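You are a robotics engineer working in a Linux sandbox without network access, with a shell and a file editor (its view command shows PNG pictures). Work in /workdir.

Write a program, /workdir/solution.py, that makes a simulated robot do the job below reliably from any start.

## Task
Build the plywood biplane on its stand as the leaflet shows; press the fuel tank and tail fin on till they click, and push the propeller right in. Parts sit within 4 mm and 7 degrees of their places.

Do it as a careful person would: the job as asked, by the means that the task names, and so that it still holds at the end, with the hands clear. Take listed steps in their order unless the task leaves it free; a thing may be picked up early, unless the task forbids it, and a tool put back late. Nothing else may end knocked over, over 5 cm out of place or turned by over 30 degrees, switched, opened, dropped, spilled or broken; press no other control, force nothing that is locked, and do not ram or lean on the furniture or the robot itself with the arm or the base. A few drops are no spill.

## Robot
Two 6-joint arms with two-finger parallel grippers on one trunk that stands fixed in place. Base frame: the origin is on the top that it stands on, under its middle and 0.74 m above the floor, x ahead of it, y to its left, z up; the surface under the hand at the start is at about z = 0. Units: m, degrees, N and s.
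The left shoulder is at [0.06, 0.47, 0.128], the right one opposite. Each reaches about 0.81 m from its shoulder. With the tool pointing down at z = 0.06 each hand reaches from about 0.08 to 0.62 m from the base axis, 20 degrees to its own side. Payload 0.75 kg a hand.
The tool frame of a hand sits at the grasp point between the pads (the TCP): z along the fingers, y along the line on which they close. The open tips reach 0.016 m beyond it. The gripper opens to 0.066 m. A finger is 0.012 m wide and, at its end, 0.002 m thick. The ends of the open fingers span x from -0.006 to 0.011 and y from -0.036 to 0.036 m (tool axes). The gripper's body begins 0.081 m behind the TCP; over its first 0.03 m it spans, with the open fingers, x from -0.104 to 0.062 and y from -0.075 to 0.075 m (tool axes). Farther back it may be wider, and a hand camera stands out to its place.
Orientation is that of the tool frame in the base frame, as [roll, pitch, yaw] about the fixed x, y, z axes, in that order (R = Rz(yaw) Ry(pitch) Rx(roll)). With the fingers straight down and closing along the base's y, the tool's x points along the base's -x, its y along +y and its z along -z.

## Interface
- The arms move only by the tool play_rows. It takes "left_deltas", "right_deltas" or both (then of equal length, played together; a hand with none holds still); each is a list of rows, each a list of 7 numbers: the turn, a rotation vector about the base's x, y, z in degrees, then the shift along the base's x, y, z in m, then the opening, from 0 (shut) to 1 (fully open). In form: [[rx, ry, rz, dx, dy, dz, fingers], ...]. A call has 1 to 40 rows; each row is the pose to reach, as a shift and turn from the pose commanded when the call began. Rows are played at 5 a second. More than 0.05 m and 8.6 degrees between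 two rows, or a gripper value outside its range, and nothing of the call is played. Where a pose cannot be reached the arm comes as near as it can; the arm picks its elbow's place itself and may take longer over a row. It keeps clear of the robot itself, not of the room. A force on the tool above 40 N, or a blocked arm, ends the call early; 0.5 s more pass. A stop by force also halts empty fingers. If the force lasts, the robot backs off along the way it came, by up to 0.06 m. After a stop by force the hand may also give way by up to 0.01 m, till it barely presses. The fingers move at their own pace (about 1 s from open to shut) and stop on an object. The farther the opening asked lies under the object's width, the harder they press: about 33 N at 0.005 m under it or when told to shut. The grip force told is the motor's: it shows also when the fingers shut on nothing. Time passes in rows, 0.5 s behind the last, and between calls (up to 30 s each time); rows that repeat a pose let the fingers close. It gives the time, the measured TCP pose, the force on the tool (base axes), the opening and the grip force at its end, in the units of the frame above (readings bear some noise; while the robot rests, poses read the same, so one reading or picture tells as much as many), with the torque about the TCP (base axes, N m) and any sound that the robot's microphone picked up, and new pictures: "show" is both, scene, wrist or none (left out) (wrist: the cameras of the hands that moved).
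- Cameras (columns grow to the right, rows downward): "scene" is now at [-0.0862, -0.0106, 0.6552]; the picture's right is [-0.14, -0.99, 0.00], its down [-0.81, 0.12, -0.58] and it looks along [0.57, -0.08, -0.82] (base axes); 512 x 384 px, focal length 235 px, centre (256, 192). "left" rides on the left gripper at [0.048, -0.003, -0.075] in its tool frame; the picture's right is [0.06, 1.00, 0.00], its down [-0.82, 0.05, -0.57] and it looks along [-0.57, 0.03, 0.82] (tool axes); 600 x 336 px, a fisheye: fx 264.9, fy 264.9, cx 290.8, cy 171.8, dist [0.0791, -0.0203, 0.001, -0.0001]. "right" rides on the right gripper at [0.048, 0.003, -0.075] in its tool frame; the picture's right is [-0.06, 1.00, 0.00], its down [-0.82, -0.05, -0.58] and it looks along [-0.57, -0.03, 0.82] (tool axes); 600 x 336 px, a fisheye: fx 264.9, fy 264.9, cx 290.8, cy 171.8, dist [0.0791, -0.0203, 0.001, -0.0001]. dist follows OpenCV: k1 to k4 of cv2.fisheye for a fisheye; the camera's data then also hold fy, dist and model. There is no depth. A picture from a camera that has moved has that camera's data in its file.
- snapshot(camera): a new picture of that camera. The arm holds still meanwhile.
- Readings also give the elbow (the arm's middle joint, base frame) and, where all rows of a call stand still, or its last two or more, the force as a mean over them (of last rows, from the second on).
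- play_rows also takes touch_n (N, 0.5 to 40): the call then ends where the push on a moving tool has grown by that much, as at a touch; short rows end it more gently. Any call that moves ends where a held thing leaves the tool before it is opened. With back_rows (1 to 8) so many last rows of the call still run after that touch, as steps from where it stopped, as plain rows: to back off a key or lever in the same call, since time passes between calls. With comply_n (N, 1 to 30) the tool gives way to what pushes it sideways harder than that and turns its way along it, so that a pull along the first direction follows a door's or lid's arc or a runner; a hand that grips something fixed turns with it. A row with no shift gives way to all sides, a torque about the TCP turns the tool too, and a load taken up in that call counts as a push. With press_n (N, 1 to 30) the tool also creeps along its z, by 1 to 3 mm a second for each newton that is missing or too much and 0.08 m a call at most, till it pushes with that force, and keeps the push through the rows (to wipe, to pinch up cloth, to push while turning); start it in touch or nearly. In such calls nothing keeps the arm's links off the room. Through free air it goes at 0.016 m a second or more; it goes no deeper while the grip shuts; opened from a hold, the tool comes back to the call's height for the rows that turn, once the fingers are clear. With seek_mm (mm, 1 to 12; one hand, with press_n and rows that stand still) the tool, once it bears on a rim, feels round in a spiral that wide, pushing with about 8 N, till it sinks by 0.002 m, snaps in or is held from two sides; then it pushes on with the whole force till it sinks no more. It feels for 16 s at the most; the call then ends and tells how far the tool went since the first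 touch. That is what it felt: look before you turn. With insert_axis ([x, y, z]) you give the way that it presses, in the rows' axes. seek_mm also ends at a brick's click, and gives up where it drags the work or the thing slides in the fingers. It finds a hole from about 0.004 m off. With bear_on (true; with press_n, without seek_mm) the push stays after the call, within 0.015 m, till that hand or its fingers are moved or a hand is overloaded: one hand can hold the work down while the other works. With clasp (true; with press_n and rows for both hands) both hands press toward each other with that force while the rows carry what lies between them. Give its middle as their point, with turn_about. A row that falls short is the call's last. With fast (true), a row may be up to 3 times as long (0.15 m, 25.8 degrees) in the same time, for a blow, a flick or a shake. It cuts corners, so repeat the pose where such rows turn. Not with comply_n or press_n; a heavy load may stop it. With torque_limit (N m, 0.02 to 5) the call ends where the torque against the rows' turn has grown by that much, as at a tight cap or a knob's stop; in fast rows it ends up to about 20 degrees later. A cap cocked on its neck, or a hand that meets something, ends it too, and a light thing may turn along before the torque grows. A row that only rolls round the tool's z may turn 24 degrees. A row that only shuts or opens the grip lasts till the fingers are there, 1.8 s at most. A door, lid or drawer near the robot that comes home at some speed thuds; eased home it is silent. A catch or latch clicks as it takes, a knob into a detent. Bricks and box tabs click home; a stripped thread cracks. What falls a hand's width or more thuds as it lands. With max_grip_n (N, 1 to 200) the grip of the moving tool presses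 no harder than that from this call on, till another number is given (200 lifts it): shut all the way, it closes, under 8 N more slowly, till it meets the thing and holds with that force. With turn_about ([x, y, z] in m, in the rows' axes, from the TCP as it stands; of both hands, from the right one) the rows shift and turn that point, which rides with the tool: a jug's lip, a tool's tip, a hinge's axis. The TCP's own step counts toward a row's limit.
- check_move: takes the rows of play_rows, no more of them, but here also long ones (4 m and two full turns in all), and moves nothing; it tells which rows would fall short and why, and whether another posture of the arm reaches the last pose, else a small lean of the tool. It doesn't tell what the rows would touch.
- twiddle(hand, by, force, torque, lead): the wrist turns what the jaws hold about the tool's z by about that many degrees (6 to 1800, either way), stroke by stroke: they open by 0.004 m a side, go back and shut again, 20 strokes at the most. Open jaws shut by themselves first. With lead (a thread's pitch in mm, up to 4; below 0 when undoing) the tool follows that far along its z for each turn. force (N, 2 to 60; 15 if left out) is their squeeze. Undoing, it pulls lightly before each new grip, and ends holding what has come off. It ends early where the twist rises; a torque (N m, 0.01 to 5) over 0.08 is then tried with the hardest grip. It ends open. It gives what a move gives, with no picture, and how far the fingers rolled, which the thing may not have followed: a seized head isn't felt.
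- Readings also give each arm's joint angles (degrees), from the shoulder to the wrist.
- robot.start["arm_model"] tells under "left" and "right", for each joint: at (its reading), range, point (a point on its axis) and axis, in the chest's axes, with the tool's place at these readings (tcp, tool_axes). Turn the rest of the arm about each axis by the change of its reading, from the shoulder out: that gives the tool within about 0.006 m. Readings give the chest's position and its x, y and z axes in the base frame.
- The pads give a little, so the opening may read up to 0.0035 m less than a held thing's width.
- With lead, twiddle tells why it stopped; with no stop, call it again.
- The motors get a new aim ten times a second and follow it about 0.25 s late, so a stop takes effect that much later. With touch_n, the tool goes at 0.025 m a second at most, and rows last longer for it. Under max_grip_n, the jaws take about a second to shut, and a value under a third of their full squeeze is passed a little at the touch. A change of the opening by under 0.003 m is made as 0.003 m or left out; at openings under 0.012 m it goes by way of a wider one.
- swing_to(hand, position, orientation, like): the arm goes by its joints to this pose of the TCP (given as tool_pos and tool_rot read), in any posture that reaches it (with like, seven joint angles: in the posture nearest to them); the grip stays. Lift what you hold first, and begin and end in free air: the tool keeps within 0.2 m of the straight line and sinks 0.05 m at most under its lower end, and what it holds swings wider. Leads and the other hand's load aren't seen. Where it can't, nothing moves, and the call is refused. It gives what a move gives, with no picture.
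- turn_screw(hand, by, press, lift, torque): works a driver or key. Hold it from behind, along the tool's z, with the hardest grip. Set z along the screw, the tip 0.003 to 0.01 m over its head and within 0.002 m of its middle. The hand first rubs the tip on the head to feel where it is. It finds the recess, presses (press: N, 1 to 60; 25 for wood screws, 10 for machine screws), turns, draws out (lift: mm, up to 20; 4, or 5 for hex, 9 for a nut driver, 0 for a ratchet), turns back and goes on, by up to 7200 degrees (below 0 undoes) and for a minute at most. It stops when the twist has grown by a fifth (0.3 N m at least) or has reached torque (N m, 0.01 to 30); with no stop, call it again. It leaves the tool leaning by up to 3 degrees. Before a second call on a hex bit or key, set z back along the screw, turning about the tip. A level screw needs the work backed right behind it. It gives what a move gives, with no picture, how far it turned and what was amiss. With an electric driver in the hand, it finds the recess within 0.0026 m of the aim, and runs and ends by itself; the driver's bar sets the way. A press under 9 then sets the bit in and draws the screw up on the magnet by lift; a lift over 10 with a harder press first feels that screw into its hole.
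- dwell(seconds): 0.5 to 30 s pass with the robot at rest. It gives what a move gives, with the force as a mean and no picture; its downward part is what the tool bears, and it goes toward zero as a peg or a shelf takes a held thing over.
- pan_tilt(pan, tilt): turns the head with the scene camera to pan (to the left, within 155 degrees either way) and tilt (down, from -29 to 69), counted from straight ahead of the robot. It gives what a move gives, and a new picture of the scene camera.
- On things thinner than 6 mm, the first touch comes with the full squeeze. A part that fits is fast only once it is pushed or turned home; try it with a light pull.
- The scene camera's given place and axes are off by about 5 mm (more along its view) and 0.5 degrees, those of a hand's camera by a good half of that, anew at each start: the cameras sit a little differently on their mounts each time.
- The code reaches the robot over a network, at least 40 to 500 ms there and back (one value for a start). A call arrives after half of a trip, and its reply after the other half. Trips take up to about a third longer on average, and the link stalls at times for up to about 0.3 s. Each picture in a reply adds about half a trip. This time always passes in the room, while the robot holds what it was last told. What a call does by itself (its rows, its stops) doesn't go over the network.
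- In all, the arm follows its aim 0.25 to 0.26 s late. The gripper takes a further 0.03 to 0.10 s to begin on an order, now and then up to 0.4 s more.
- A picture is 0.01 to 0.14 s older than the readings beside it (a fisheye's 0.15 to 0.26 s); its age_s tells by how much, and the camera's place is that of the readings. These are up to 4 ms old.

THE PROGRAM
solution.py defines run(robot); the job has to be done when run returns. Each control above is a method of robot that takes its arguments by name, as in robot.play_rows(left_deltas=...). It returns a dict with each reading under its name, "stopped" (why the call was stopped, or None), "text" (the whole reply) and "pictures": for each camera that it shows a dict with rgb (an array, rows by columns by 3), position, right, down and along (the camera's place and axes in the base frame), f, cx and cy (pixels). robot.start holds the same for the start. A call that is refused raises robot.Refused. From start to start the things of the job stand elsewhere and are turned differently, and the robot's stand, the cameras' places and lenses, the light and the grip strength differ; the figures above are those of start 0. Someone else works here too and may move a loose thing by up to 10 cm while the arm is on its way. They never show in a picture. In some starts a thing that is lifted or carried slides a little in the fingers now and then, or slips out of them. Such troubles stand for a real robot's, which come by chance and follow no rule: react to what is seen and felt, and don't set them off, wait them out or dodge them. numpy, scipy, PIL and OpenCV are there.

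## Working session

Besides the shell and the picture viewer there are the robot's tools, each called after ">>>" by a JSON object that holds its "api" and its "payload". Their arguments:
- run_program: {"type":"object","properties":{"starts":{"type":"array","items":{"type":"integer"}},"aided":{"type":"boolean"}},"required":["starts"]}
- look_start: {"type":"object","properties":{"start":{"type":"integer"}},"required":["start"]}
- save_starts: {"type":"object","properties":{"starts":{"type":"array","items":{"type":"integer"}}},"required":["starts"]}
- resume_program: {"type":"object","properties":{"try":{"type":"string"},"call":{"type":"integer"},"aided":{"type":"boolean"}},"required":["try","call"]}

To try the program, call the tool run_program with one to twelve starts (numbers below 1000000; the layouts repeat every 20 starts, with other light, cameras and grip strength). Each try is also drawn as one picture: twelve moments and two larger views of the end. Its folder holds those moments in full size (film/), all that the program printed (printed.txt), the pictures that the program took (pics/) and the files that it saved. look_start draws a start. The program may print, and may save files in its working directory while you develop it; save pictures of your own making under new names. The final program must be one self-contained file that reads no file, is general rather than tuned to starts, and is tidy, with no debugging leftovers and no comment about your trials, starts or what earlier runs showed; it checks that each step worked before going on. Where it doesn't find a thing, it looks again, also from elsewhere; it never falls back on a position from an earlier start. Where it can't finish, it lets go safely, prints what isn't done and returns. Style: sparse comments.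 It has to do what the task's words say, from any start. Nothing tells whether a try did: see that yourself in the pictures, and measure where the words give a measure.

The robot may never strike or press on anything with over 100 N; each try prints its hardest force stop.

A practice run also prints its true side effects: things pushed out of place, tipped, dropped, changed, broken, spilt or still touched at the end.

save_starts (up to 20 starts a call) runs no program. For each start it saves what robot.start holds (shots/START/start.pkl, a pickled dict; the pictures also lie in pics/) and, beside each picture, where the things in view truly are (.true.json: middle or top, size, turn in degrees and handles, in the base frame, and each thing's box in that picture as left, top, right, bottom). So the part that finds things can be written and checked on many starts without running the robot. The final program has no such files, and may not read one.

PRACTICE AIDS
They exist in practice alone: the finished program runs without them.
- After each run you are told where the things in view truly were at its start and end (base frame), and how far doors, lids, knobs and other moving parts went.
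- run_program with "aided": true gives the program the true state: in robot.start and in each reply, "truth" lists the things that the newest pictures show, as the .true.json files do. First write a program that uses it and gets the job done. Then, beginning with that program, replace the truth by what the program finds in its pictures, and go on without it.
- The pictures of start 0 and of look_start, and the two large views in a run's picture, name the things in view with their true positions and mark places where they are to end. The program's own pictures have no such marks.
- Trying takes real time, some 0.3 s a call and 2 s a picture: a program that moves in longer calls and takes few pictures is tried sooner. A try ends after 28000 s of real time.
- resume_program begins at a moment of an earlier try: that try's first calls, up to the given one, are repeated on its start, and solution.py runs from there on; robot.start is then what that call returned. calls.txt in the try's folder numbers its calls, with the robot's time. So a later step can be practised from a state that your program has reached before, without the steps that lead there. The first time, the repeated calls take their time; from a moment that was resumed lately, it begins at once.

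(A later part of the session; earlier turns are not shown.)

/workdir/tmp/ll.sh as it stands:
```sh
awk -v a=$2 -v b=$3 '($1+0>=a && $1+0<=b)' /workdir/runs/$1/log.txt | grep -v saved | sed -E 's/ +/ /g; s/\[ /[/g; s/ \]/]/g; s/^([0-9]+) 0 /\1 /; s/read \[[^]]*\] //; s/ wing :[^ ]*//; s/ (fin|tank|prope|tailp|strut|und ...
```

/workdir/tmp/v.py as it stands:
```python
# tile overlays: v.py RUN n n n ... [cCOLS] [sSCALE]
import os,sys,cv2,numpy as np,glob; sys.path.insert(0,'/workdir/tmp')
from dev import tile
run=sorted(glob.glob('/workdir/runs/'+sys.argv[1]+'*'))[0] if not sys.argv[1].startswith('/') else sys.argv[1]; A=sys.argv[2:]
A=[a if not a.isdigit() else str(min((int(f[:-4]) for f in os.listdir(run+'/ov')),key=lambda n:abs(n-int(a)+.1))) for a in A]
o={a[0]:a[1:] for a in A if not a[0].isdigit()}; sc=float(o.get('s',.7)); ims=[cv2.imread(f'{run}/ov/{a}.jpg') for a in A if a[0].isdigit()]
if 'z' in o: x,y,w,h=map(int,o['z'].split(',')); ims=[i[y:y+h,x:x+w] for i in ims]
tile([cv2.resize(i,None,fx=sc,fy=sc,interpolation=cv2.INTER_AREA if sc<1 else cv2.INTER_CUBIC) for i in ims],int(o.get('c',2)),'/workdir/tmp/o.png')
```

>>> {"api": "run_program", "payload": {"starts": [200,202,203,204,205,206,210,212,216,217,218,219]}}

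```text
start 200: the program ran to its end; ended at 1964 s after 870 calls; force stops 0; side effects: none; picture: runs/040_start200/film.png
truly, at the start (base frame, m): biplane stand middle [0.252, -0.013, 0.041], turned 118.0 degrees; undercarriage middle [0.281, -0.161, 0.036], turned 176.0 degrees; lower wing middle [0.275, 0.263, 0.028], turned -91.0 degrees; fuselage middle [0.29, -0.547, 0.035], turned -94.0 degrees; wing strut middle [0.247, -0.376, 0.036], turned -93.0 degrees; wing strut middle [0.244, -0.414, 0.036], turned -93.0 degrees; upper wing middle [0.348, 0.262, 0.028], turned -91.0 degrees; tailplane middle [0.206, 0.336, 0.028], turned -91.0 degrees; propeller middle [0.258, -0.452, 0.043], turned -3.0 degrees; fuel tank middle [0.135, 0.202, 0.007], turned 89.0 degrees; tail fin middle [0.203, 0.177, 0.038], turned -1.0 degrees; wing parts board middle [0.28, 0.263, 0.013], turned -91.0 degrees; biplane leaflet middle [0.534, -0.045, 0.133], turned -93.0 degrees; fuselage parts board middle [0.293, -0.363, 0.025], turned -93.0 degrees
truly, at the end (base frame, m): biplane stand middle [0.252, -0.017, 0.041], turned 117.0 degrees; undercarriage middle [0.275, -0.005, 0.044], turned 117.0 degrees; lower wing middle [0.275, -0.005, 0.063], turned -64.0 degrees; fuselage middle [0.155, 0.11, 0.036], turned 82.0 degrees; wing strut middle [0.24, 0.065, 0.092], turned -63.0 degrees; wing strut middle [0.31, -0.075, 0.092], turned -64.0 degrees; upper wing middle [0.184, 0.113, 0.055], turned -98.0 degrees; tailplane middle [0.087, 0.118, 0.03], turned 82.0 degrees; propeller middle [0.342, 0.495, 0.008], turned 4.0 degrees; fuel tank middle [0.184, 0.116, 0.064], turned -98.0 degrees; tail fin middle [0.086, 0.126, 0.053], turned 82.0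 degrees; wing parts board middle [0.28, 0.263, 0.013], turned -91.0 degrees; fuselage parts board middle [0.292, -0.363, 0.025], turned -94.0 degrees; biplane leaflet middle [0.534, -0.045, 0.133], turned -93.0 degrees
self.fit, thing)
    ~~~~~~~~~~~~^^^^^^^^^^^^^^^^^
  File "/workdir/src/i_job.py", line 556, in persist
    raise Trouble('giving up on the %s' % thing.name)
a_kin.Trouble: giving up on the propeller

done 9

start 202: the program ran to its end; ended at 1236 s after 591 calls; force stops 0; side effects: none; picture: runs/040_start202/film.png
truly, at the start (base frame, m): biplane stand middle [0.299, 0.051, 0.041], turned 159.0 degrees; undercarriage middle [0.118, -0.034, 0.036], turned -122.0 degrees; lower wing middle [0.281, 0.391, 0.028], turned -93.0 degrees; fuselage middle [0.322, -0.239, 0.051], turned -178.0 degrees; wing strut middle [0.225, -0.273, 0.036], turned -88.0 degrees; wing strut middle [0.226, -0.311, 0.036], turned -88.0 degrees; upper wing middle [0.354, 0.388, 0.028], turned -93.0 degrees; tailplane middle [0.213, 0.467, 0.028], turned -93.0 degrees; propeller middle [0.243, -0.347, 0.043], turned 2.0 degrees; fuel tank middle [0.168, 0.298, 0.015], turned -94.0 degrees; tail fin middle [0.166, 0.157, 0.006], turned 32.0 degrees; biplane leaflet middle [0.524, 0.098, 0.133], turned -93.0 degrees; fuselage parts board middle [0.27, -0.255, 0.025], turned -88.0 degrees; wing parts board middle [0.286, 0.391, 0.013], turned -93.0 degrees
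truly, at the end (base frame, m): biplane stand middle [0.298, 0.052, 0.041], turned 160.0 degrees; undercarriage middle [0.307, 0.076, 0.043], turned 160.0 degrees; lower wing middle [0.307, 0.076, 0.063], turned -21.0 degrees; fuselage middle [0.297, 0.05, 0.101], turned 159.0 degrees; wing strut middle [0.234, 0.104, 0.092], turned -21.0 degrees; wing strut middle [0.38, 0.048, 0.092], turned -21.0 degrees; upper wing middle [0.307, 0.076, 0.121], turned -21.0 degrees; tailplane middle [0.272, -0.014, 0.095], turned 159.0 degrees; propeller middle [0.325, 0.123, 0.086], turned 158.0 degrees; fuel tank middle [0.307, 0.076, 0.131], turned -22.0 degrees; tail fin middle [0.271, -0.016, 0.12], turned 159.0 degrees; wing parts board middle [0.286, 0.391, 0.013], turned -93.0 degrees; fuselage parts board middle [0.27, -0.257, 0.025], turned -88.0 degrees; biplane leaflet middle [0.524, 0.098, 0.133], turned -93.0 degrees
done 10

start 203: the program ran to its end; ended at 989 s after 466 calls; force stops 0; side effects: none; picture: runs/040_start203/film.png
truly, at the start (base frame, m): biplane stand middle [0.305, 0.044, 0.041], turned 93.0 degrees; undercarriage middle [0.153, -0.343, 0.036], turned 90.0 degrees; lower wing middle [0.27, 0.344, 0.028], turned -108.0 degrees; fuselage middle [0.14, -0.102, 0.035], turned 177.0 degrees; wing strut middle [0.24, -0.277, 0.036], turned -91.0 degrees; wing strut middle [0.24, -0.315, 0.036], turned -91.0 degrees; upper wing middle [0.339, 0.322, 0.028], turned -108.0 degrees; tailplane middle [0.224, 0.435, 0.028], turned -108.0 degrees; propeller middle [0.256, -0.351, 0.043], turned -1.0 degrees; fuel tank middle [0.157, 0.367, 0.007], turned 52.0 degrees; tail fin middle [0.21, 0.198, 0.006], turned 143.0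 degrees; wing parts board middle [0.274, 0.343, 0.013], turned -108.0 degrees; biplane leaflet middle [0.546, 0.076, 0.133], turned -92.0 degrees; fuselage parts board middle [0.287, -0.261, 0.025], turned -91.0 degrees
truly, at the end (base frame, m): biplane stand middle [0.301, 0.038, 0.041], turned 89.0 degrees; lower wing middle [0.327, 0.038, 0.063], turned -89.0 degrees; fuselage middle [0.299, 0.038, 0.101], turned 90.0 degrees; wing strut middle [0.326, 0.116, 0.092], turned 91.0 degrees; wing strut middle [0.329, -0.04, 0.092], turned -89.0 degrees; upper wing middle [0.327, 0.038, 0.121], turned -89.0 degrees; tailplane middle [0.23, 0.038, 0.095], turned 90.0 degrees; propeller middle [0.377, 0.038, 0.086], turned 92.0 degrees; fuel tank middle [0.327, 0.038, 0.131], turned -90.0 degrees; tail fin middle [0.229, 0.038, 0.12], turned 90.0 degrees; wing parts board middle [0.274, 0.343, 0.013], turned -108.0 degrees; fuselage parts board middle [0.286, -0.262, 0.025], turned -91.0 degrees; biplane leaflet middle [0.546, 0.076, 0.133], turned -92.0 degrees
done 10

start 204: the program ran to its end; ended at 1093 s after 428 calls; force stops 0; side effects: none; picture: runs/040_start204/film.png
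truly, at the start (base frame, m): biplane stand middle [0.248, -0.054, 0.041], turned -91.0 degrees; undercarriage middle [0.252, -0.292, 0.04], turned -86.0 degrees; lower wing middle [0.291, 0.18, 0.028], turned -86.0 degrees; fuselage middle [0.251, -0.171, 0.035], turned -72.0 degrees; wing strut middle [0.26, -0.374, 0.036], turned -86.0 degrees; wing strut middle [0.262, -0.412, 0.036], turned -86.0 degrees; upper wing middle [0.364, 0.185, 0.028], turned -86.0 degrees; tailplane middle [0.216, 0.248, 0.028], turned -86.0 degrees; propeller middle [0.281, -0.447, 0.043], turned 4.0 degrees; fuel tank middle [0.222, 0.154, 0.023], turned 4.0 degrees; tail fin middle [0.127, 0.126, 0.006], turned -52.0 degrees; wing parts board middle [0.296, 0.181, 0.013], turned -86.0 degrees; biplane leaflet middle [0.568, -0.005, 0.133], turned -89.0 degrees; fuselage parts board middle [0.304, -0.355, 0.025], turned -86.0 degrees
truly, at the end (base frame, m): biplane stand middle [0.325, -0.024, 0.041], turned -95.0 degrees; lower wing middle [0.299, -0.022, 0.063], turned -95.0 degrees; fuselage middle [0.328, -0.024, 0.101], turned -94.0 degrees; wing strut middle [0.292, -0.1, 0.092], turned -95.0 degrees; wing strut middle [0.306, 0.056, 0.092], turned -95.0 degrees; upper wing middle [0.299, -0.022, 0.121], turned -95.0 degrees; tailplane middle [0.396, -0.029, 0.095], turned -94.0 degrees; propeller middle [0.25, -0.018, 0.086], turned -94.0 degrees; fuel tank middle [0.299, -0.022, 0.131], turned 85.0 degrees; tail fin middle [0.397, -0.029, 0.12], turned -94.0 degrees; fuselage parts board middle [0.303, -0.355, 0.025], turned -86.0 degrees; wing parts board middle [0.296, 0.181, 0.013], turned -86.0 degrees; biplane leaflet middle [0.568, -0.005, 0.133], turned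 -89.0 degrees
done 10

start 205: the program ran to its end; ended at 1047 s after 491 calls; force stops 0; side effects: none; picture: runs/040_start205/film.png
truly, at the start (base frame, m): biplane stand middle [0.318, -0.022, 0.041], turned 159.0 degrees; undercarriage middle [0.301, -0.227, 0.04], turned -95.0 degrees; lower wing middle [0.341, 0.3, 0.028], turned -91.0 degrees; fuselage middle [0.396, -0.286, 0.051], turned 175.0 degrees; wing strut middle [0.296, -0.308, 0.036], turned -95.0 degrees; wing strut middle [0.292, -0.346, 0.036], turned -95.0 degrees; upper wing middle [0.414, 0.298, 0.028], turned -91.0 degrees; tailplane middle [0.271, 0.374, 0.028], turned -91.0 degrees; propeller middle [0.305, -0.384, 0.043], turned -5.0 degrees; fuel tank middle [0.274, 0.211, 0.023], turned -106.0 degrees; tail fin middle [0.362, 0.132, 0.006], turned -140.0 degrees; wing parts board middle [0.346, 0.3, 0.013], turned -91.0 degrees; fuselage parts board middle [0.343, -0.297, 0.025], turned -95.0 degrees; biplane leaflet middle [0.585, 0.051, 0.133], turned -86.0 degrees
truly, at the end (base frame, m): biplane stand middle [0.316, -0.025, 0.041], turned 160.0 degrees; undercarriage middle [0.325, -0.001, 0.043], turned -20.0 degrees; lower wing middle [0.325, -0.001, 0.063], turned -20.0 degrees; fuselage middle [0.315, -0.027, 0.101], turned 159.0 degrees; wing strut middle [0.251, 0.026, 0.092], turned -20.0 degrees; wing strut middle [0.398, -0.027, 0.092], turned -20.0 degrees; upper wing middle [0.325, -0.001, 0.121], turned -20.0 degrees; tailplane middle [0.29, -0.092, 0.095], turned 159.0 degrees; propeller middle [0.342, 0.046, 0.086], turned -22.0 degrees; fuel tank middle [0.325, -0.001, 0.131], turned 159.0 degrees; tail fin middle [0.29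, -0.093, 0.12], turned 160.0 degrees; fuselage parts board middle [0.341, -0.297, 0.025], turned -95.0 degrees; wing parts board middle [0.346, 0.3, 0.013], turned -91.0 degrees; biplane leaflet middle [0.585, 0.051, 0.133], turned -86.0 degrees
done 10

start 206: the program ran to its end; ended at 1186 s after 470 calls; force stops 0; side effects: none; picture: runs/040_start206/film.png
truly, at the start (base frame, m): biplane stand middle [0.301, 0.059, 0.041], turned -69.0 degrees; undercarriage middle [0.055, -0.098, 0.036], turned 94.0 degrees; lower wing middle [0.332, 0.326, 0.028], turned -94.0 degrees; fuselage middle [0.372, -0.19, 0.051], turned -164.0 degrees; wing strut middle [0.286, -0.246, 0.036], turned -74.0 degrees; wing strut middle [0.296, -0.283, 0.036], turned -74.0 degrees; upper wing middle [0.405, 0.321, 0.028], turned -94.0 degrees; tailplane middle [0.266, 0.402, 0.028], turned -94.0 degrees; propeller middle [0.321, -0.314, 0.043], turned 16.0 degrees; fuel tank middle [0.189, 0.376, 0.007], turned 151.0 degrees; tail fin middle [0.196, 0.222, 0.009], turned -152.0 degrees; fuselage parts board middle [0.326, -0.219, 0.025], turned -74.0 degrees; biplane leaflet middle [0.598, 0.067, 0.133], turned -95.0 degrees; wing parts board middle [0.337, 0.325, 0.013], turned -94.0 degrees
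truly, at the end (base frame, m): biplane stand middle [0.301, 0.059, 0.041], turned -69.0 degrees; undercarriage middle [0.277, 0.049, 0.043], turned -69.0 degrees; lower wing middle [0.277, 0.049, 0.063], turned -70.0 degrees; fuselage middle [0.304, 0.059, 0.101], turned -69.0 degrees; wing strut middle [0.304, -0.024, 0.092], turned -70.0 degrees; wing strut middle [0.25, 0.122, 0.092], turned -70.0 degrees; upper wing middle [0.277, 0.049, 0.121], turned -70.0 degrees; tailplane middle [0.368, 0.084, 0.095], turned -69.0 degrees; propeller middle [0.231, 0.031, 0.086], turned -67.0 degrees; fuel tank middle [0.277, 0.049, 0.131], turned 111.0 degrees; tail fin middle [0.369, 0.085, 0.12], turned -69.0 degrees; wing parts board middle [0.337, 0.325, 0.013], turned -94.0 degrees; fuselage parts board middle [0.325, -0.22, 0.025], turned -74.0 degrees; biplane leaflet middle [0.598, 0.067, 0.133], turned -95.0 degrees
done 10

start 210: the program ran to its end; ended at 970 s after 458 calls; force stops 0; side effects: none; picture: runs/040_start210/film.png
truly, at the start (base frame, m): biplane stand middle [0.301, -0.08, 0.041], turned -122.0 degrees; undercarriage middle [0.302, -0.284, 0.04], turned -91.0 degrees; lower wing middle [0.327, 0.207, 0.028], turned -95.0 degrees; fuselage middle [0.358, -0.539, 0.035], turned -101.0 degrees; wing strut middle [0.302, -0.366, 0.036], turned -91.0 degrees; wing strut middle [0.301, -0.404, 0.036], turned -91.0 degrees; upper wing middle [0.399, 0.201, 0.028], turned -95.0 degrees; tailplane middle [0.262, 0.285, 0.028], turned -95.0 degrees; propeller middle [0.317, -0.441, 0.043], turned -1.0 degrees; fuel tank middle [0.161, 0.301, 0.007], turned 143.0 degrees; tail fin middle [0.177, 0.168, 0.006], turned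 131.0 degrees; wing parts board middle [0.332, 0.207, 0.013], turned -95.0 degrees; fuselage parts board middle [0.348, -0.351, 0.025], turned -91.0 degrees; biplane leaflet middle [0.576, -0.013, 0.133], turned -89.0 degrees
truly, at the end (base frame, m): biplane stand middle [0.3, -0.081, 0.041], turned -121.0 degrees; undercarriage middle [0.278, -0.068, 0.043], turned 59.0 degrees; lower wing middle [0.278, -0.068, 0.063], turned -122.0 degrees; fuselage middle [0.302, -0.083, 0.101], turned -122.0 degrees; wing strut middle [0.237, -0.134, 0.092], turned 58.0 degrees; wing strut middle [0.319, -0.001, 0.092], turned -122.0 degrees; upper wing middle [0.278, -0.068, 0.121], turned -121.0 degrees; tailplane middle [0.361, -0.119, 0.095], turned -122.0 degrees; propeller middle [0.236, -0.041, 0.086], turned -122.0 degrees; fuel tank middle [0.278, -0.068, 0.131], turned -122.0 degrees; tail fin middle [0.362, -0.12, 0.12], turned -122.0 degrees; fuselage parts board middle [0.348, -0.351, 0.025], turned -91.0 degrees; wing parts board middle [0.332, 0.207, 0.013], turned -95.0 degrees; biplane leaflet middle [0.576, -0.013, 0.133], turned -89.0 degrees
done 10

start 212: the program ran to its end; ended at 1474 s after 601 calls; force stops 0; side effects: none; picture: runs/040_start212/film.png
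truly, at the start (base frame, m): biplane stand middle [0.292, 0.022, 0.041], turned 15.0 degrees; undercarriage middle [0.288, -0.181, 0.04], turned -87.0 degrees; lower wing middle [0.336, 0.332, 0.028], turned -92.0 degrees; fuselage middle [0.391, -0.225, 0.051], turned -177.0 degrees; wing strut middle [0.295, -0.262, 0.036], turned -87.0 degrees; wing strut middle [0.297, -0.3, 0.036], turned -87.0 degrees; upper wing middle [0.409, 0.33, 0.028], turned -92.0 degrees; tailplane middle [0.267, 0.406, 0.028], turned -92.0 degrees; propeller middle [0.315, -0.336, 0.043], turned 3.0 degrees; fuel tank middle [0.197, 0.368, 0.007], turned -17.0 degrees; tail fin middle [0.231, 0.185, 0.006], turned 16.0 degrees; fuselage parts board middle [0.34, -0.244, 0.025], turned -87.0 degrees; wing parts board middle [0.341, 0.332, 0.013], turned -92.0 degrees; biplane leaflet middle [0.591, 0.094, 0.133], turned -96.0 degrees
truly, at the end (base frame, m): biplane stand middle [0.29, 0.02, 0.041], turned 13.0 degrees; undercarriage middle [0.295, -0.005, 0.043], turned 14.0 degrees; lower wing middle [0.295, -0.006, 0.063], turned 14.0 degrees; fuselage middle [0.289, 0.022, 0.101], turned 14.0 degrees; wing strut middle [0.371, 0.013, 0.092], turned 14.0 degrees; wing strut middle [0.22, -0.025, 0.092], turned -166.0 degrees; upper wing middle [0.295, -0.006, 0.121], turned 14.0 degrees; tailplane middle [0.272, 0.088, 0.095], turned 14.0 degrees; propeller middle [0.307, -0.054, 0.086], turned 13.0 degrees; fuel tank middle [0.295, -0.006, 0.131], turned -167.0 degrees; tail fin middle [0.272, 0.09, 0.12], turned 14.0 degrees; wing parts board middle [0.341, 0.332, 0.013], turned -92.0 degrees; fuselage parts board middle [0.338, -0.245, 0.025], turned -87.0 degrees; biplane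 leaflet middle [0.591, 0.094, 0.133], turned -96.0 degrees
done 10

start 216: the program ran to its end; ended at 1046 s after 481 calls; force stops 0; side effects: none; picture: runs/040_start216/film.png
truly, at the start (base frame, m): biplane stand middle [0.324, 0.061, 0.041], turned -117.0 degrees; undercarriage middle [0.277, -0.122, 0.04], turned -94.0 degrees; lower wing middle [0.297, 0.391, 0.028], turned -79.0 degrees; fuselage middle [0.373, -0.179, 0.051], turned 176.0 degrees; wing strut middle [0.273, -0.204, 0.036], turned -94.0 degrees; wing strut middle [0.271, -0.242, 0.036], turned -94.0 degrees; upper wing middle [0.369, 0.405, 0.028], turned -79.0 degrees; tailplane middle [0.214, 0.448, 0.028], turned -79.0 degrees; propeller middle [0.284, -0.279, 0.043], turned -4.0 degrees; fuel tank middle [0.232, 0.356, 0.023], turned 11.0 degrees; tail fin middle [0.283, 0.232, 0.006], turned -81.0 degrees; fuselage parts board middle [0.32, -0.191, 0.025], turned -94.0 degrees; wing parts board middle [0.302, 0.392, 0.013], turned -79.0 degrees; biplane leaflet middle [0.602, 0.09, 0.133], turned -88.0 degrees
truly, at the end (base frame, m): biplane stand middle [0.321, 0.056, 0.041], turned -115.0 degrees; undercarriage middle [0.297, 0.067, 0.043], turned -114.0 degrees; lower wing middle [0.297, 0.067, 0.063], turned -113.0 degrees; fuselage middle [0.323, 0.055, 0.101], turned -115.0 degrees; wing strut middle [0.266, -0.004, 0.092], turned 67.0 degrees; wing strut middle [0.328, 0.139, 0.092], turned -113.0 degrees; upper wing middle [0.297, 0.067, 0.121], turned -113.0 degrees; tailplane middle [0.385, 0.027, 0.095], turned -115.0 degrees; propeller middle [0.252, 0.088, 0.086], turned -114.0 degrees; fuel tank middle [0.297, 0.067, 0.131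], turned 65.0 degrees; tail fin middle [0.386, 0.026, 0.12], turned -115.0 degrees; wing parts board middle [0.302, 0.392, 0.013], turned -79.0 degrees; fuselage parts board middle [0.319, -0.19, 0.025], turned -93.0 degrees; biplane leaflet middle [0.602, 0.09, 0.133], turned -88.0 degrees
done 10

start 217: the program ran to its end; ended at 1053 s after 450 calls; force stops 0; side effects: none; picture: runs/040_start217/film.png
truly, at the start (base frame, m): biplane stand middle [0.285, 0.077, 0.041], turned 89.0 degrees; undercarriage middle [0.311, -0.128, 0.04], turned -88.0 degrees; lower wing middle [0.328, 0.439, 0.028], turned -90.0 degrees; fuselage middle [0.413, -0.175, 0.051], turned -178.0 degrees; wing strut middle [0.316, -0.21, 0.036], turned -88.0 degrees; wing strut middle [0.317, -0.248, 0.036], turned -88.0 degrees; upper wing middle [0.401, 0.438, 0.028], turned -90.0 degrees; tailplane middle [0.258, 0.512, 0.028], turned -90.0 degrees; propeller middle [0.335, -0.284, 0.043], turned 2.0 degrees; fuel tank middle [0.192, 0.434, 0.007], turned -108.0 degrees; tail fin middle [0.153, 0.268, 0.006], turned -55.0 degrees; wing parts board middle [0.333, 0.439, 0.013], turned -90.0 degrees; fuselage parts board middle [0.361, -0.192, 0.025], turned -88.0 degrees; biplane leaflet middle [0.606, 0.045, 0.133], turned -89.0 degrees
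truly, at the end (base frame, m): biplane stand middle [0.283, 0.072, 0.041], turned 87.0 degrees; undercarriage middle [0.309, 0.071, 0.043], turned -93.0 degrees; lower wing middle [0.309, 0.071, 0.063], turned -93.0 degrees; fuselage middle [0.28, 0.073, 0.101], turned 87.0 degrees; wing strut middle [0.313, 0.149, 0.092], turned 87.0 degrees; wing strut middle [0.304, -0.007, 0.092], turned -93.0 degrees; upper wing middle [0.309, 0.072, 0.121], turned -93.0 degrees; tailplane middle [0.212, 0.076, 0.095], turned 88.0 degrees; propeller middle [0.358, 0.069, 0.086], turned 89.0 degrees; fuel tank middle [0.309, 0.071, 0.131], turned -92.0 degrees; tail fin middle [0.21, 0.076, 0.12], turned 88.0 degrees; wing parts board middle [0.333, 0.439, 0.013], turned -90.0 degrees; fuselage parts board middle [0.358, -0.195, 0.025], turned -88.0 degrees; biplane leaflet middle [0.606, 0.045, 0.133], turned -89.0 degrees
done 10

start 218: the program ran to its end; ended at 1007 s after 427 calls; force stops 0; side effects: none; picture: runs/040_start218/film.png
truly, at the start (base frame, m): biplane stand middle [0.297, 0.077, 0.041], turned -100.0 degrees; undercarriage middle [0.362, -0.335, 0.036], turned 172.0 degrees; lower wing middle [0.334, 0.433, 0.028], turned -79.0 degrees; fuselage middle [0.446, 0.169, 0.035], turned 3.0 degrees; wing strut middle [0.304, -0.181, 0.036], turned -92.0 degrees; wing strut middle [0.303, -0.219, 0.036], turned -92.0 degrees; upper wing middle [0.406, 0.447, 0.028], turned -79.0 degrees; tailplane middle [0.251, 0.49, 0.028], turned -79.0 degrees; propeller middle [0.317, -0.256, 0.043], turned -2.0 degrees; fuel tank middle [0.292, 0.261, 0.007], turned 53.0 degrees; tail fin middle [0.253, 0.191, 0.006], turned -174.0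 degrees; fuselage parts board middle [0.351, -0.167, 0.025], turned -92.0 degrees; wing parts board middle [0.339, 0.434, 0.013], turned -79.0 degrees; biplane leaflet middle [0.604, 0.146, 0.133], turned -93.0 degrees
truly, at the end (base frame, m): biplane stand middle [0.295, 0.075, 0.041], turned -100.0 degrees; undercarriage middle [0.269, 0.079, 0.043], turned -100.0 degrees; lower wing middle [0.269, 0.079, 0.063], turned -99.0 degrees; fuselage middle [0.297, 0.075, 0.101], turned -100.0 degrees; wing strut middle [0.256, 0.003, 0.092], turned -99.0 degrees; wing strut middle [0.282, 0.156, 0.092], turned -99.0 degrees; upper wing middle [0.269, 0.08, 0.121], turned -100.0 degrees; tailplane middle [0.365, 0.064, 0.095], turned -99.0 degrees; propeller middle [0.22, 0.088, 0.086], turned -100.0 degrees; fuel tank middle [0.269, 0.08, 0.131], turned 81.0 degrees; tail fin middle [0.366, 0.063, 0.12], turned -99.0 degrees; wing parts board middle [0.339, 0.434, 0.013], turned -79.0 degrees; fuselage parts board middle [0.35, -0.167, 0.025], turned -92.0 degrees; biplane leaflet middle [0.604, 0.146, 0.133], turned -93.0 degrees
done 10

start 219: the program ran to its end; ended at 1016 s after 480 calls; force stops 0; side effects: none; picture: runs/040_start219/film.png
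truly, at the start (base frame, m): biplane stand middle [0.278, -0.049, 0.041], turned 89.0 degrees; undercarriage middle [0.116, -0.16, 0.036], turned 63.0 degrees; lower wing middle [0.27, 0.259, 0.028], turned -58.0 degrees; fuselage middle [0.177, -0.342, 0.035], turned -178.0 degrees; wing strut middle [0.29, -0.36, 0.036], turned -88.0 degrees; wing strut middle [0.291, -0.398, 0.036], turned -88.0 degrees; upper wing middle [0.332, 0.298, 0.028], turned -58.0 degrees; tailplane middle [0.172, 0.282, 0.028], turned -58.0 degrees; propeller middle [0.308, -0.434, 0.043], turned 2.0 degrees; fuel tank middle [0.214, 0.152, 0.016], turned 87.0 degrees; tail fin middle [0.208, 0.118, 0.006], turned 121.0 degrees; wing parts board middle [0.274, 0.261, 0.013], turned -58.0 degrees; fuselage parts board middle [0.336, -0.343, 0.025], turned -88.0 degrees; biplane leaflet middle [0.616, -0.034, 0.133], turned -88.0 degrees
truly, at the end (base frame, m): biplane stand middle [0.309, -0.132, 0.041], turned 92.0 degrees; undercarriage middle [0.335, -0.131, 0.043], turned -88.0 degrees; lower wing middle [0.335, -0.13, 0.063], turned 92.0 degrees; fuselage middle [0.306, -0.132, 0.101], turned 92.0 degrees; wing strut middle [0.333, -0.052, 0.092], turned -88.0 degrees; wing strut middle [0.337, -0.208, 0.092], turned -88.0 degrees; upper wing middle [0.335, -0.13, 0.121], turned -89.0 degrees; tailplane middle [0.238, -0.135, 0.095], turned 93.0 degrees; propeller middle [0.384, -0.128, 0.086], turned 94.0 degrees; fuel tank middle [0.335, -0.13, 0.131], turned 92.0 degrees; tail fin middle [0.236, -0.135, 0.12], turned 92.0 degrees; fuselage parts board middle [0.336, -0.343, 0.025], turned -88.0 degrees; wing parts board middle [0.274, 0.261, 0.013], turned -58.0 degrees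; biplane leaflet middle [0.616, -0.034, 0.133], turned -88.0 degrees
done 10
```

```bash
cd /workdir; for r in runs/040_*; do echo "== $r"; grep -E 'TROUBLE| > |!!' $r/log.txt | grep -v 'heard.*\(snap\|click\)' | awk '$1>45' | cut -c1-110 | head -14; done; grep -n 'DONE fin' runs/040_start200/log.txt
```

```text
== runs/040_start200
173 0  TROUBLE the strut has turned in the fingers
173 0  > recover strut
175 386  > look_over
365 0  TROUBLE the fin has turned in the fingers
365 0  > recover fin
367 784  > look_over
395 0  > withdraw fin 
414 0  > withdraw fin 
435 0  > withdraw fin 
456 0  > withdraw fin 
477 1005   !! play_rows heard: thud
478 0  TROUBLE the fin is not where it should be
478 0  > recover fin
482 0  > look_over
== runs/040_start202
163 0  > withdraw strut 
213 0  > withdraw strut 
226 0  > withdraw strut 
239 0  > withdraw strut 
256 0  > withdraw strut 
269 0  > withdraw strut 
269 0  TROUBLE the strut does not go on
269 0  > recover strut
271 550  > look_over
334 0  > press upper wing (6,)
347 0  TROUBLE the upper wing is not home
347 0  > recover upper wing
454 0  > withdraw tailplane 
== runs/040_start203
285 0  TROUBLE the tank is not where it should be
285 0  > recover tank
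411 0  > withdraw propeller 
== runs/040_start204
276 0  > withdraw tank 
== runs/040_start205
205 0  > withdraw strut 
== runs/040_start206
73 0  > move_aside fin
86 0  > put_down left
311 763   !! play_rows stopped in row 4 (left hand): the held thing left the tool; the commanded pose is now t
311 763  TROUBLE a move ended early: stopped in row 4 (left hand): the held thing left the tool; the commanded
311 763  > recover tailplane
312 765  > search tailplane
410 0  > press fin (12, 19, 26)
== runs/040_start210
437 0  > centre_tail
== runs/040_start212
170 0  > withdraw strut 
189 0  > withdraw strut 
203 494  > withdraw strut STUCK
264 0  > withdraw upper wing 
275 0  > withdraw upper wing 
297 0  > press upper wing (6,)
311 0  TROUBLE the upper wing is not home
311 0  > recover upper wing
482 0  > withdraw propeller 
493 0  > withdraw propeller 
508 0  > withdraw propeller 
574 0  > reseat
== runs/040_start216
192 0  TROUBLE the lower wing is not where it should be
192 0  > recover strut
194 388  > look_over
374 0  > move_aside fin
374 0  > put_down left
== runs/040_start217
90 0  > withdraw lower wing 
246 0  > drag tank
== runs/040_start218
77 0  > move_aside fin
90 0  > put_down left
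== runs/040_start219
280 0  > withdraw tank 
450 0  > centre_tail
436:569 0 DONE fin [ 6.8  1.   4.4 -6.8  4.4  0.4] clicks 2
```

```bash
cd /workdir; W=200 bash tmp/ll.sh 040_start200 335 482 | sed 's/ S \[.*//' | grep -v ' look ' | cut -c1-175; python3 tmp/v.py 040_start200 356 360 363 365 385 393 412 454 466 472 476 478 c4 s0.55
```

```text
336 stage [0. 0. -18. 0. -0. -0. -2.5] seen [0.1 0. -17.8] rot [0. -0.1 0.]
340 DONE tailplane [3.9 -0.2 -0. 0. 0.2 -2.2] clicks 1
343 plan fin 1.2 [('left', 6, [0.0, 2.0, 22.0], [0.0, 0.0, -1.0])]
351 745 took fin w 4.9 [-0. -1.1 -0.9 -0.1 -0.1 -0.1]
353 plan fin 0.9 [('left', 6, [-0.0, 1.0, 20.0], [-0.0, 0.0, -1.0])]
356 stage [2.6 2.6 14. 1. 0. 0. 0.] seen [-1. 0.5 32.2] rot [9.8 1. 1.8]
358 stage [2.6 2.6 14. 1. 0. 0. 0.] seen [3. 1.7 15.3] rot [0.2 0.4 -0.2]
360 stage [2.6 2.6 4. 1. 0. 0. 0.] seen [4.6 2.7 2.3] rot [-0.3 -0.5 0.]
362 stage [2.6 2.6 4. 1. 0. 0. 0.] seen [3.3 3.5 2.5] rot [-0.2 -0.2 0.]
365 TROUBLE the fin has turned in the fingers
365 > recover fin
367 784 > look_over
370 plan fin 0.6 [('left', 6, [-0.0, 7.0, 30.0], [-0.0, -0.2, -1.0])]
372 stage [2.6 2.6 14. 1. 0. 0. 0.] seen [1.3 4.2 40.3] rot [1. 1. 0.9]
374 stage [2.6 2.6 14. 1. 0. 0. 0.] seen [2.1 2.4 17.4] rot [0.5 0.3 0.6]
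376 stage [2.6 2.6 4. 1. 0. 0. 0.] seen [2.8 2.5 5.3] rot [0.3 0. 0.2]
379 stage [-0.6 -0.6 -1. 1. -0.2 -0.2 -2.] seen [2.7 1.6 -2.3] rot [0.9 -0.2 -0.6]
381 stage [-2.6 -2.6 -1. 1. -0.2 -0.2 -2.] seen [2.4 -0.2 -2.3] rot [1.1 0.4 -1.9]
383 stage [-4.6 -3.2 -1. 1. -0.2 -0.2 -2.] seen [1.7 0.8 -3.] rot [7.1 0.6 -2.2]
385 stage [-6.6 -4.8 -1. 1. -0.2 -0.2 -2.] seen [-0.4 0.9 -2.5] rot [1.2 1.1 -1.8]
387 stage [-0.2 0.5 -3. 0. -0.1 -0.1 -2.] seen [-0.1 1.8 -7.8] rot [-0.2 -3. 2.1]
389 stage [0. 0. -12. 0. -0. -0. -2.5] seen [0. 1.6 -7.9] rot [-0.2 0.1 -0.3]
391 stage [0. 0. -12. 0. -0. -0. -4.] seen [-0.1 1.6 -7.8] rot [-0.4 0.5 -0.]
393 stage [0. 0. -12. 0. -0. -0. -6.] seen [0.1 1.6 -7.8] rot [-1. 0.8 -0.6]
395 stage [0 0 10 0 0 0 0] seen [-1.1 -1.2 9.] rot [-3.1 0.3 0.3]
395 > withdraw fin 
397 stage [2.6 -2.6 14. 1. 0. 0. 0.] seen [0.9 -3.3 11.9] rot [0.2 0.1 0.3]
399 stage [2.6 -2.6 4. 1. 0. 0. 0.] seen [4. -3.8 3.1] rot [-5.2 -0.5 0.9]
401 stage [2.6 -2.6 4. 1. 0. 0. 0.] seen [2.8 -2.3 2.4] rot [0.3 -0.1 0.1]
404 stage [-0.6 0.6 -1. 1. -0.2 0.2 -2.] seen [0.3 0.9 -3.] rot [0.5 -0.4 -0.1]
406 stage [0.1 0.4 -3.5 0. -0.1 0.1 -2.] seen [-0. 0.3 -5.4] rot [-0.3 -0.3 0.6]
408 stage [0. 0. -12. 0. -0. -0. -2.5] seen [-0.1 0.4 -5.4] rot [-0.2 0.6 -0.4]
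410 stage [0. 0. -12. 0. -0. -0. -4.] seen [-0.2 0.4 -5.4] rot [-0.4 0.8 0.]
412 stage [0. 0. -12. 0. -0. -0. -6.] seen [-0. 0.6 -5.2] rot [-0.5 0.8 -0.4]
414 stage [0 0 10 0 0 0 0] seen [-0.5 0.2 15.2] rot [-0.7 0.2 0.8]
414 > withdraw fin 
416 stage [2.6 2.6 14. 1. 0. 0. 0.] seen [0.8 0.9 13.2] rot [0.1 0. -0.1]
418 stage [2.6 2.6 4. 1. 0. 0. 0.] seen [1.5 3. 5.5] rot [0. 0.3 -0.1]
421 stage [-0.6 -0.6 -1. 1. -0.2 -0.2 -2.] seen [1.6 2.2 -2.8] rot [3.6 -0.1 -0.9]
423 stage [-2.6 -2.6 -1. 1. -0.2 -0.2 -2.] seen [1.9 0.4 -2.6] rot [0. 0.4 -1.9]
425 stage [-4.6 -3.8 -1. 1. -0.2 -0.2 -2.] seen [-0.1 0.4 -5.4] rot [-0.5 -0.3 -1.9]
427 stage [-0.1 0.2 -5.9 0. -0.1 -0.1 -2.] seen [-0.2 0.4 -4.5] rot [-1. -0.6 0.5]
429 stage [0. 0. -12. 0. -0. -0. -2.5] seen [-0.1 0.4 -4.3] rot [-0.2 1.2 0.]
431 stage [0. 0. -12. 0. -0. -0. -4.] seen [-0.3 0.4 -4.4] rot [-0.7 1.4 0.2]
433 stage [0. 0. -12. 0. -0. -0. -6.] seen [-0.1 0.8 -4.7] rot [-0.2 1.6 -0.1]
435 stage [0 0 10 0 0 0 0] seen [-1.7 -0.8 6.8] rot [-0.9 0.7 0.9]
435 > withdraw fin 
437 stage [2.6 -2.6 14. 1. 0. 0. 0.] seen [2.5 -3.9 12.7] rot [-0. -0.1 0.5]
439 stage [2.6 -2.6 4. 1. 0. 0. 0.] seen [4.2 -3.2 3.5] rot [-0.1 -0.5 0.3]
441 stage [2.6 -2.6 4. 1. 0. 0. 0.] seen [3.8 -2.7 3.3] rot [-0. -0.3 0.]
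444 stage [-0.6 0.6 -1. 1. -0.2 0.2 -2.] seen [2.3 0.1 -2.6] rot [0. -0.5 -0.3]
446 stage [-2.6 1.3 -1. 1. -0.2 0.2 -2.] seen [-0.6 1.6 -4.4] rot [0.2 -0.3 -0.7]
448 stage [-0.3 0.8 -4.9 0. -0.1 0.1 -2.] seen [-0.4 0.1 -6.6] rot [-0.5 0.6 -0.2]
450 stage [0. 0. -12. 0. -0. -0. -2.5] seen [-0.3 0. -6.6] rot [-0.8 1.1 0.1]
452 stage [0. 0. -12. 0. -0. -0. -4.] seen [-0.3 0.1 -6.7] rot [-0.2 1.5 -0.2]
454 stage [0. 0. -12. 0. -0. -0. -6.] seen [-0.3 -0.1 -6.4] rot [-0.8 1. 0.1]
456 stage [0 0 10 0 0 0 0] seen [-1.5 -0.1 13.3] rot [-0.1 0.4 0.7]
456 > withdraw fin 
458 stage [2.6 2.6 14. 1. 0. 0. 0.] seen [2.2 0.6 13.6] rot [0.2 -0. 0.3]
460 stage [2.6 2.6 4. 1. 0. 0. 0.] seen [3. 3.3 3.2] rot [4.8 0.3 0.2]
463 stage [-0.6 -0.6 -1. 1. -0.2 -0.2 -2.] seen [-0.3 1.1 -5.4] rot [0.2 -0.7 0.3]
465 stage [-0.2 0.5 -5.9 0. -0.1 -0.1 -2.] seen [-0.1 1.2 -5.6] rot [0.3 -0.2 0.2]
467 stage [0. 0. -12. 0. -0. -0. -2.5] seen [-0.1 1.1 -8.4] rot [0.3 0.6 -0.5]
469 stage [0. 0. -12. 0. -0. -0. -4.] seen [-0.2 1.1 -8.4] rot [-0.1 0. -0.2]
471 stage [0. 0. -12. 0. -0. -0. -6.] seen [-0.2 1.2 -8.4] rot [-0.1 -0. 0.1]
477 1005 !! play_rows heard: thud
478 TROUBLE the fin is not where it should be
478 > recover fin
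482 misfit fin [3.7 -0.1 0.5 0.3]
482 > look_over
```

View /workdir/tmp/o.png

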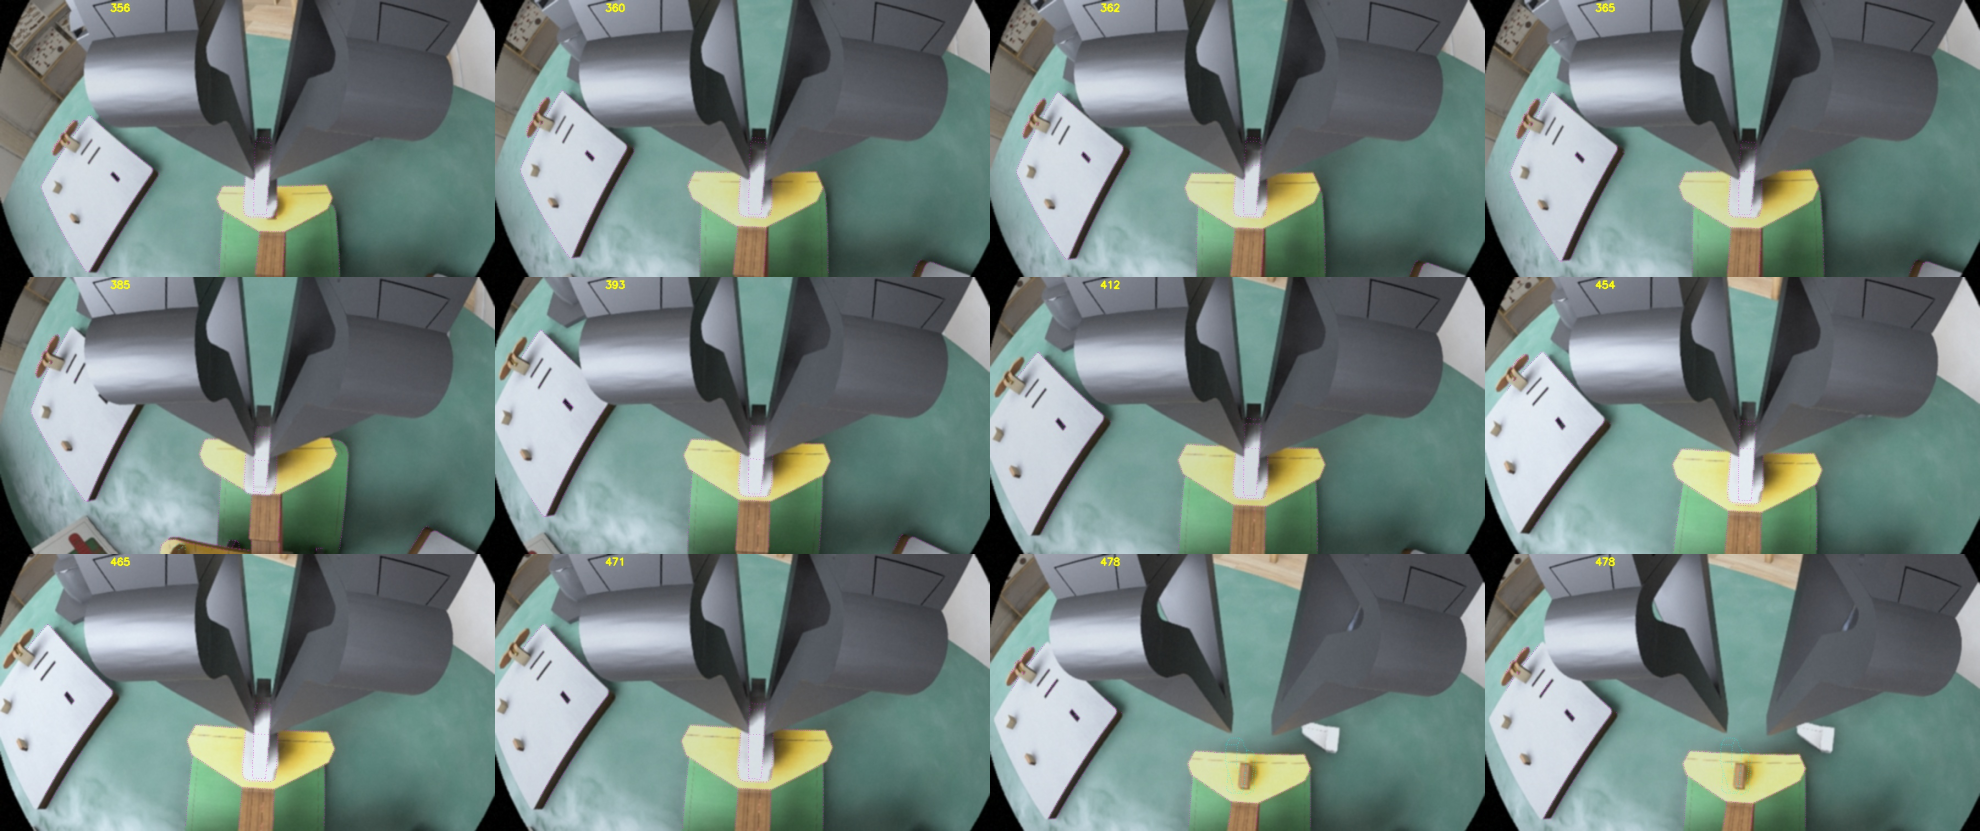

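```bash
cd /workdir; W=200 bash tmp/ll.sh 040_start200 483 640 | sed 's/ S \[.*//' | grep -v ' look ' | cut -c1-165 | head -60; python3 tmp/v.py 040_start200 520 526 532 540 548 554 560 566 569 585 590 596 c4 s0.55
```

```text
486 misfit fin [4. -0. 0.2 0.2]
486 > look_over
488 1032 > search fin
492 identify fin True [109. 2. 9.] [0.99 0.02 -0.16]
494 plan fin 8.4 [('left', 28, [0.0, -1.0, 8.0], [-0.5, 0.0, 0.9]), ('right', 6, [0.0, 2.0, 22.0], [0.0, 0.0, -1.0])]
501 1062 !! play_rows left hand out of reach, approached as far as the arm can: row 3 (row 3: the arm would meet the robot's body; short by 0.004 m and 0.0 degrees)
501 1062 TROUBLE a move ended early: out of reach
501 1062 > recover fin
507 > drag fin
522 identify fin True [122. 81. 8.] [0.99 0.03 -0.16]
524 plan fin 5.3 [('left', 28, [0.0, -1.0, 8.0], [-1.0, 0.0, 0.3]), ('right', 6, [0.0, 2.0, 22.0], [0.0, 0.0, -1.0])]
532 1127 took fin w 27.0 [1.3 0. 0.5 -0.1 0.3 0.]
534 plan fin 4.7 [('left', 28, [2.0, -1.0, 9.0], [-1.0, 0.0, 0.3]), ('right', 6, [0.0, 2.0, 22.0], [0.0, 0.0, -1.0])]
545 1154 took fin w 4.9 [0. -1.7 0.2 -0.2 0. 0.1]
550 plan fin 0.1 [('right', 6, [-0.0, -1.0, 22.0], [-0.0, -0.0, -1.0])]
552 stage [-2.6 2.6 14. 1. 0. 0. 0.] seen [-2.8 -1.4 40.] rot [-0.5 -0.6 0.1]
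554 stage [-2.6 2.6 14. 1. 0. 0. 0.] seen [-3.4 1.6 15.3] rot [-0.2 0. -0.4]
556 stage [-2.6 2.6 4. 1. 0. 0. 0.] seen [-3.4 3.5 3.7] rot [0.1 -0. -0.4]
559 stage [0.6 -0.6 -1. 1. 0.2 -0.2 -2.] seen [-0.3 1. -4.5] rot [-1.7 0.6 -0.]
561 stage [-0.1 0.5 -5. 0. 0.1 -0.1 -2.] seen [0.1 0.7 -5.8] rot [2.2 1.9 -0.4]
563 stage [0. 0. -12. 0. -0. -0. -2.5] seen [-0.3 2.4 -13.6] rot [-2.1 -2.4 -0.6]
564 1196 !! play_rows heard: snap
569 DONE fin [6.8 1. 4.4 -6.8 4.4 0.4] clicks 2
572 plan propeller 5.3 [('right', 6, [32.0, -8.0, 10.0], [0.3, 0.0, -1.0])]
580 1230 took propeller w 4.9 [-0.3 0. -0. -0.2 0.3 0.2]
582 plan propeller 5.0 [('right', 6, [32.0, -9.0, 11.0], [0.3, 0.0, -1.0])]
584 stage [2.6 -2.6 14. 1. 0. 0. 0.] seen [-0.8 -0.8 32.8] rot [-1. 0.2 -0.8]
586 stage [2.6 -2.6 14. 1. 0. 0. 0.] seen [4.7 -10. 13.] rot [0.2 0.1 0.2]
588 stage [2.6 -2.6 4. 1. 0. 0. 0.] seen [4. -5.3 3.4] rot [0.8 -0. -0.1]
590 stage [2.6 -2.6 4. 1. 0. 0. 0.] seen [2.1 -6.1 2.] rot [0.5 0.5 0.]
592 stage [2.6 -2.6 4. 1. 0. 0. 0.] seen [2.7 -4.8 2.7] rot [0.4 0.3 -0.1]
595 stage [-0.6 0.6 -1. 1. -0.2 0.2 -2.] seen [1.8 -1.7 1.] rot [1.6 -0.5 0.8]
597 stage [-2.6 2.6 -1. 1. -0.2 0.2 -2.] seen [-1.1 1.6 0.6] rot [0.4 -0.1 0.9]
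599 stage [-2.6 2.6 -1. 1. -0.2 0.2 -2.] seen [0.2 -0.9 -0.7] rot [1.2 -0.5 0.8]
601 stage [-3.6 4.3 -1. 1. -0.2 0.2 -2.] seen [-3. 2.5 1.4] rot [-1.3 -2.3 -0.6]
603 stage [0 0 10 0 0 0 0] seen [-3.5 5.6 10.7] rot [0.5 0.5 0.]
603 > withdraw propeller 
605 stage [-2.6 -2.6 14. 1. 0. 0. 0.] seen [-4.1 -4.5 13.9] rot [-0. 0.2 -0.3]
607 stage [-2.6 -2.6 4. 1. 0. 0. 0.] seen [-3.1 -2. 5.3] rot [-0.2 -0.2 -0.1]
610 TROUBLE the fuselage is not where it should be
610 > recover propeller
612 1289 > look_over
615 plan propeller 5.1 [('right', 6, [32.0, -8.0, 10.0], [0.3, 0.0, -1.0])]
617 stage [2.6 -2.6 14. 1. 0. 0. 0.] seen [-3. -7.4 42.4] rot [0.6 -5. -1.7]
619 stage [2.6 -2.6 14. 1. 0. 0. 0.] seen [1.7 -3. 13.2] rot [0.3 -0. -0.1]
621 stage [2.6 -2.6 4. 1. 0. 0. 0.] seen [3. -4.4 3.1] rot [0.4 0. -0.]
623 stage [2.6 -2.6 4. 1. 0. 0. 0.] seen [2.8 -5.3 3.1] rot [0.1 0.1 0.1]
625 stage [2.6 -2.6 4. 1. 0. 0. 0.] seen [3.6 -2.4 3.1] rot [0.2 0. 0.2]
628 TROUBLE the fuselage is not where it should be
628 > recover propeller
630 1327 > look_over
633 plan propeller 4.8 [('right', 6, [32.0, -8.0, 11.0], [0.2, 0.0, -1.0])]
635 stage [2.6 -2.6 14. 1. 0. 0. 0.] seen [-0.7 0.4 40.3] rot [0.1 -1.6 -1.1]
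637 stage [2.6 -2.6 14. 1. 0. 0. 0.] seen [1.1 -2.6 15.1] rot [-0.7 0.3 -0.3]
639 stage [2.6 -2.6 4. 1. 0. 0. 0.] seen [2.4 -1.9 4.1] rot [-0. -0.1 -0.]
```

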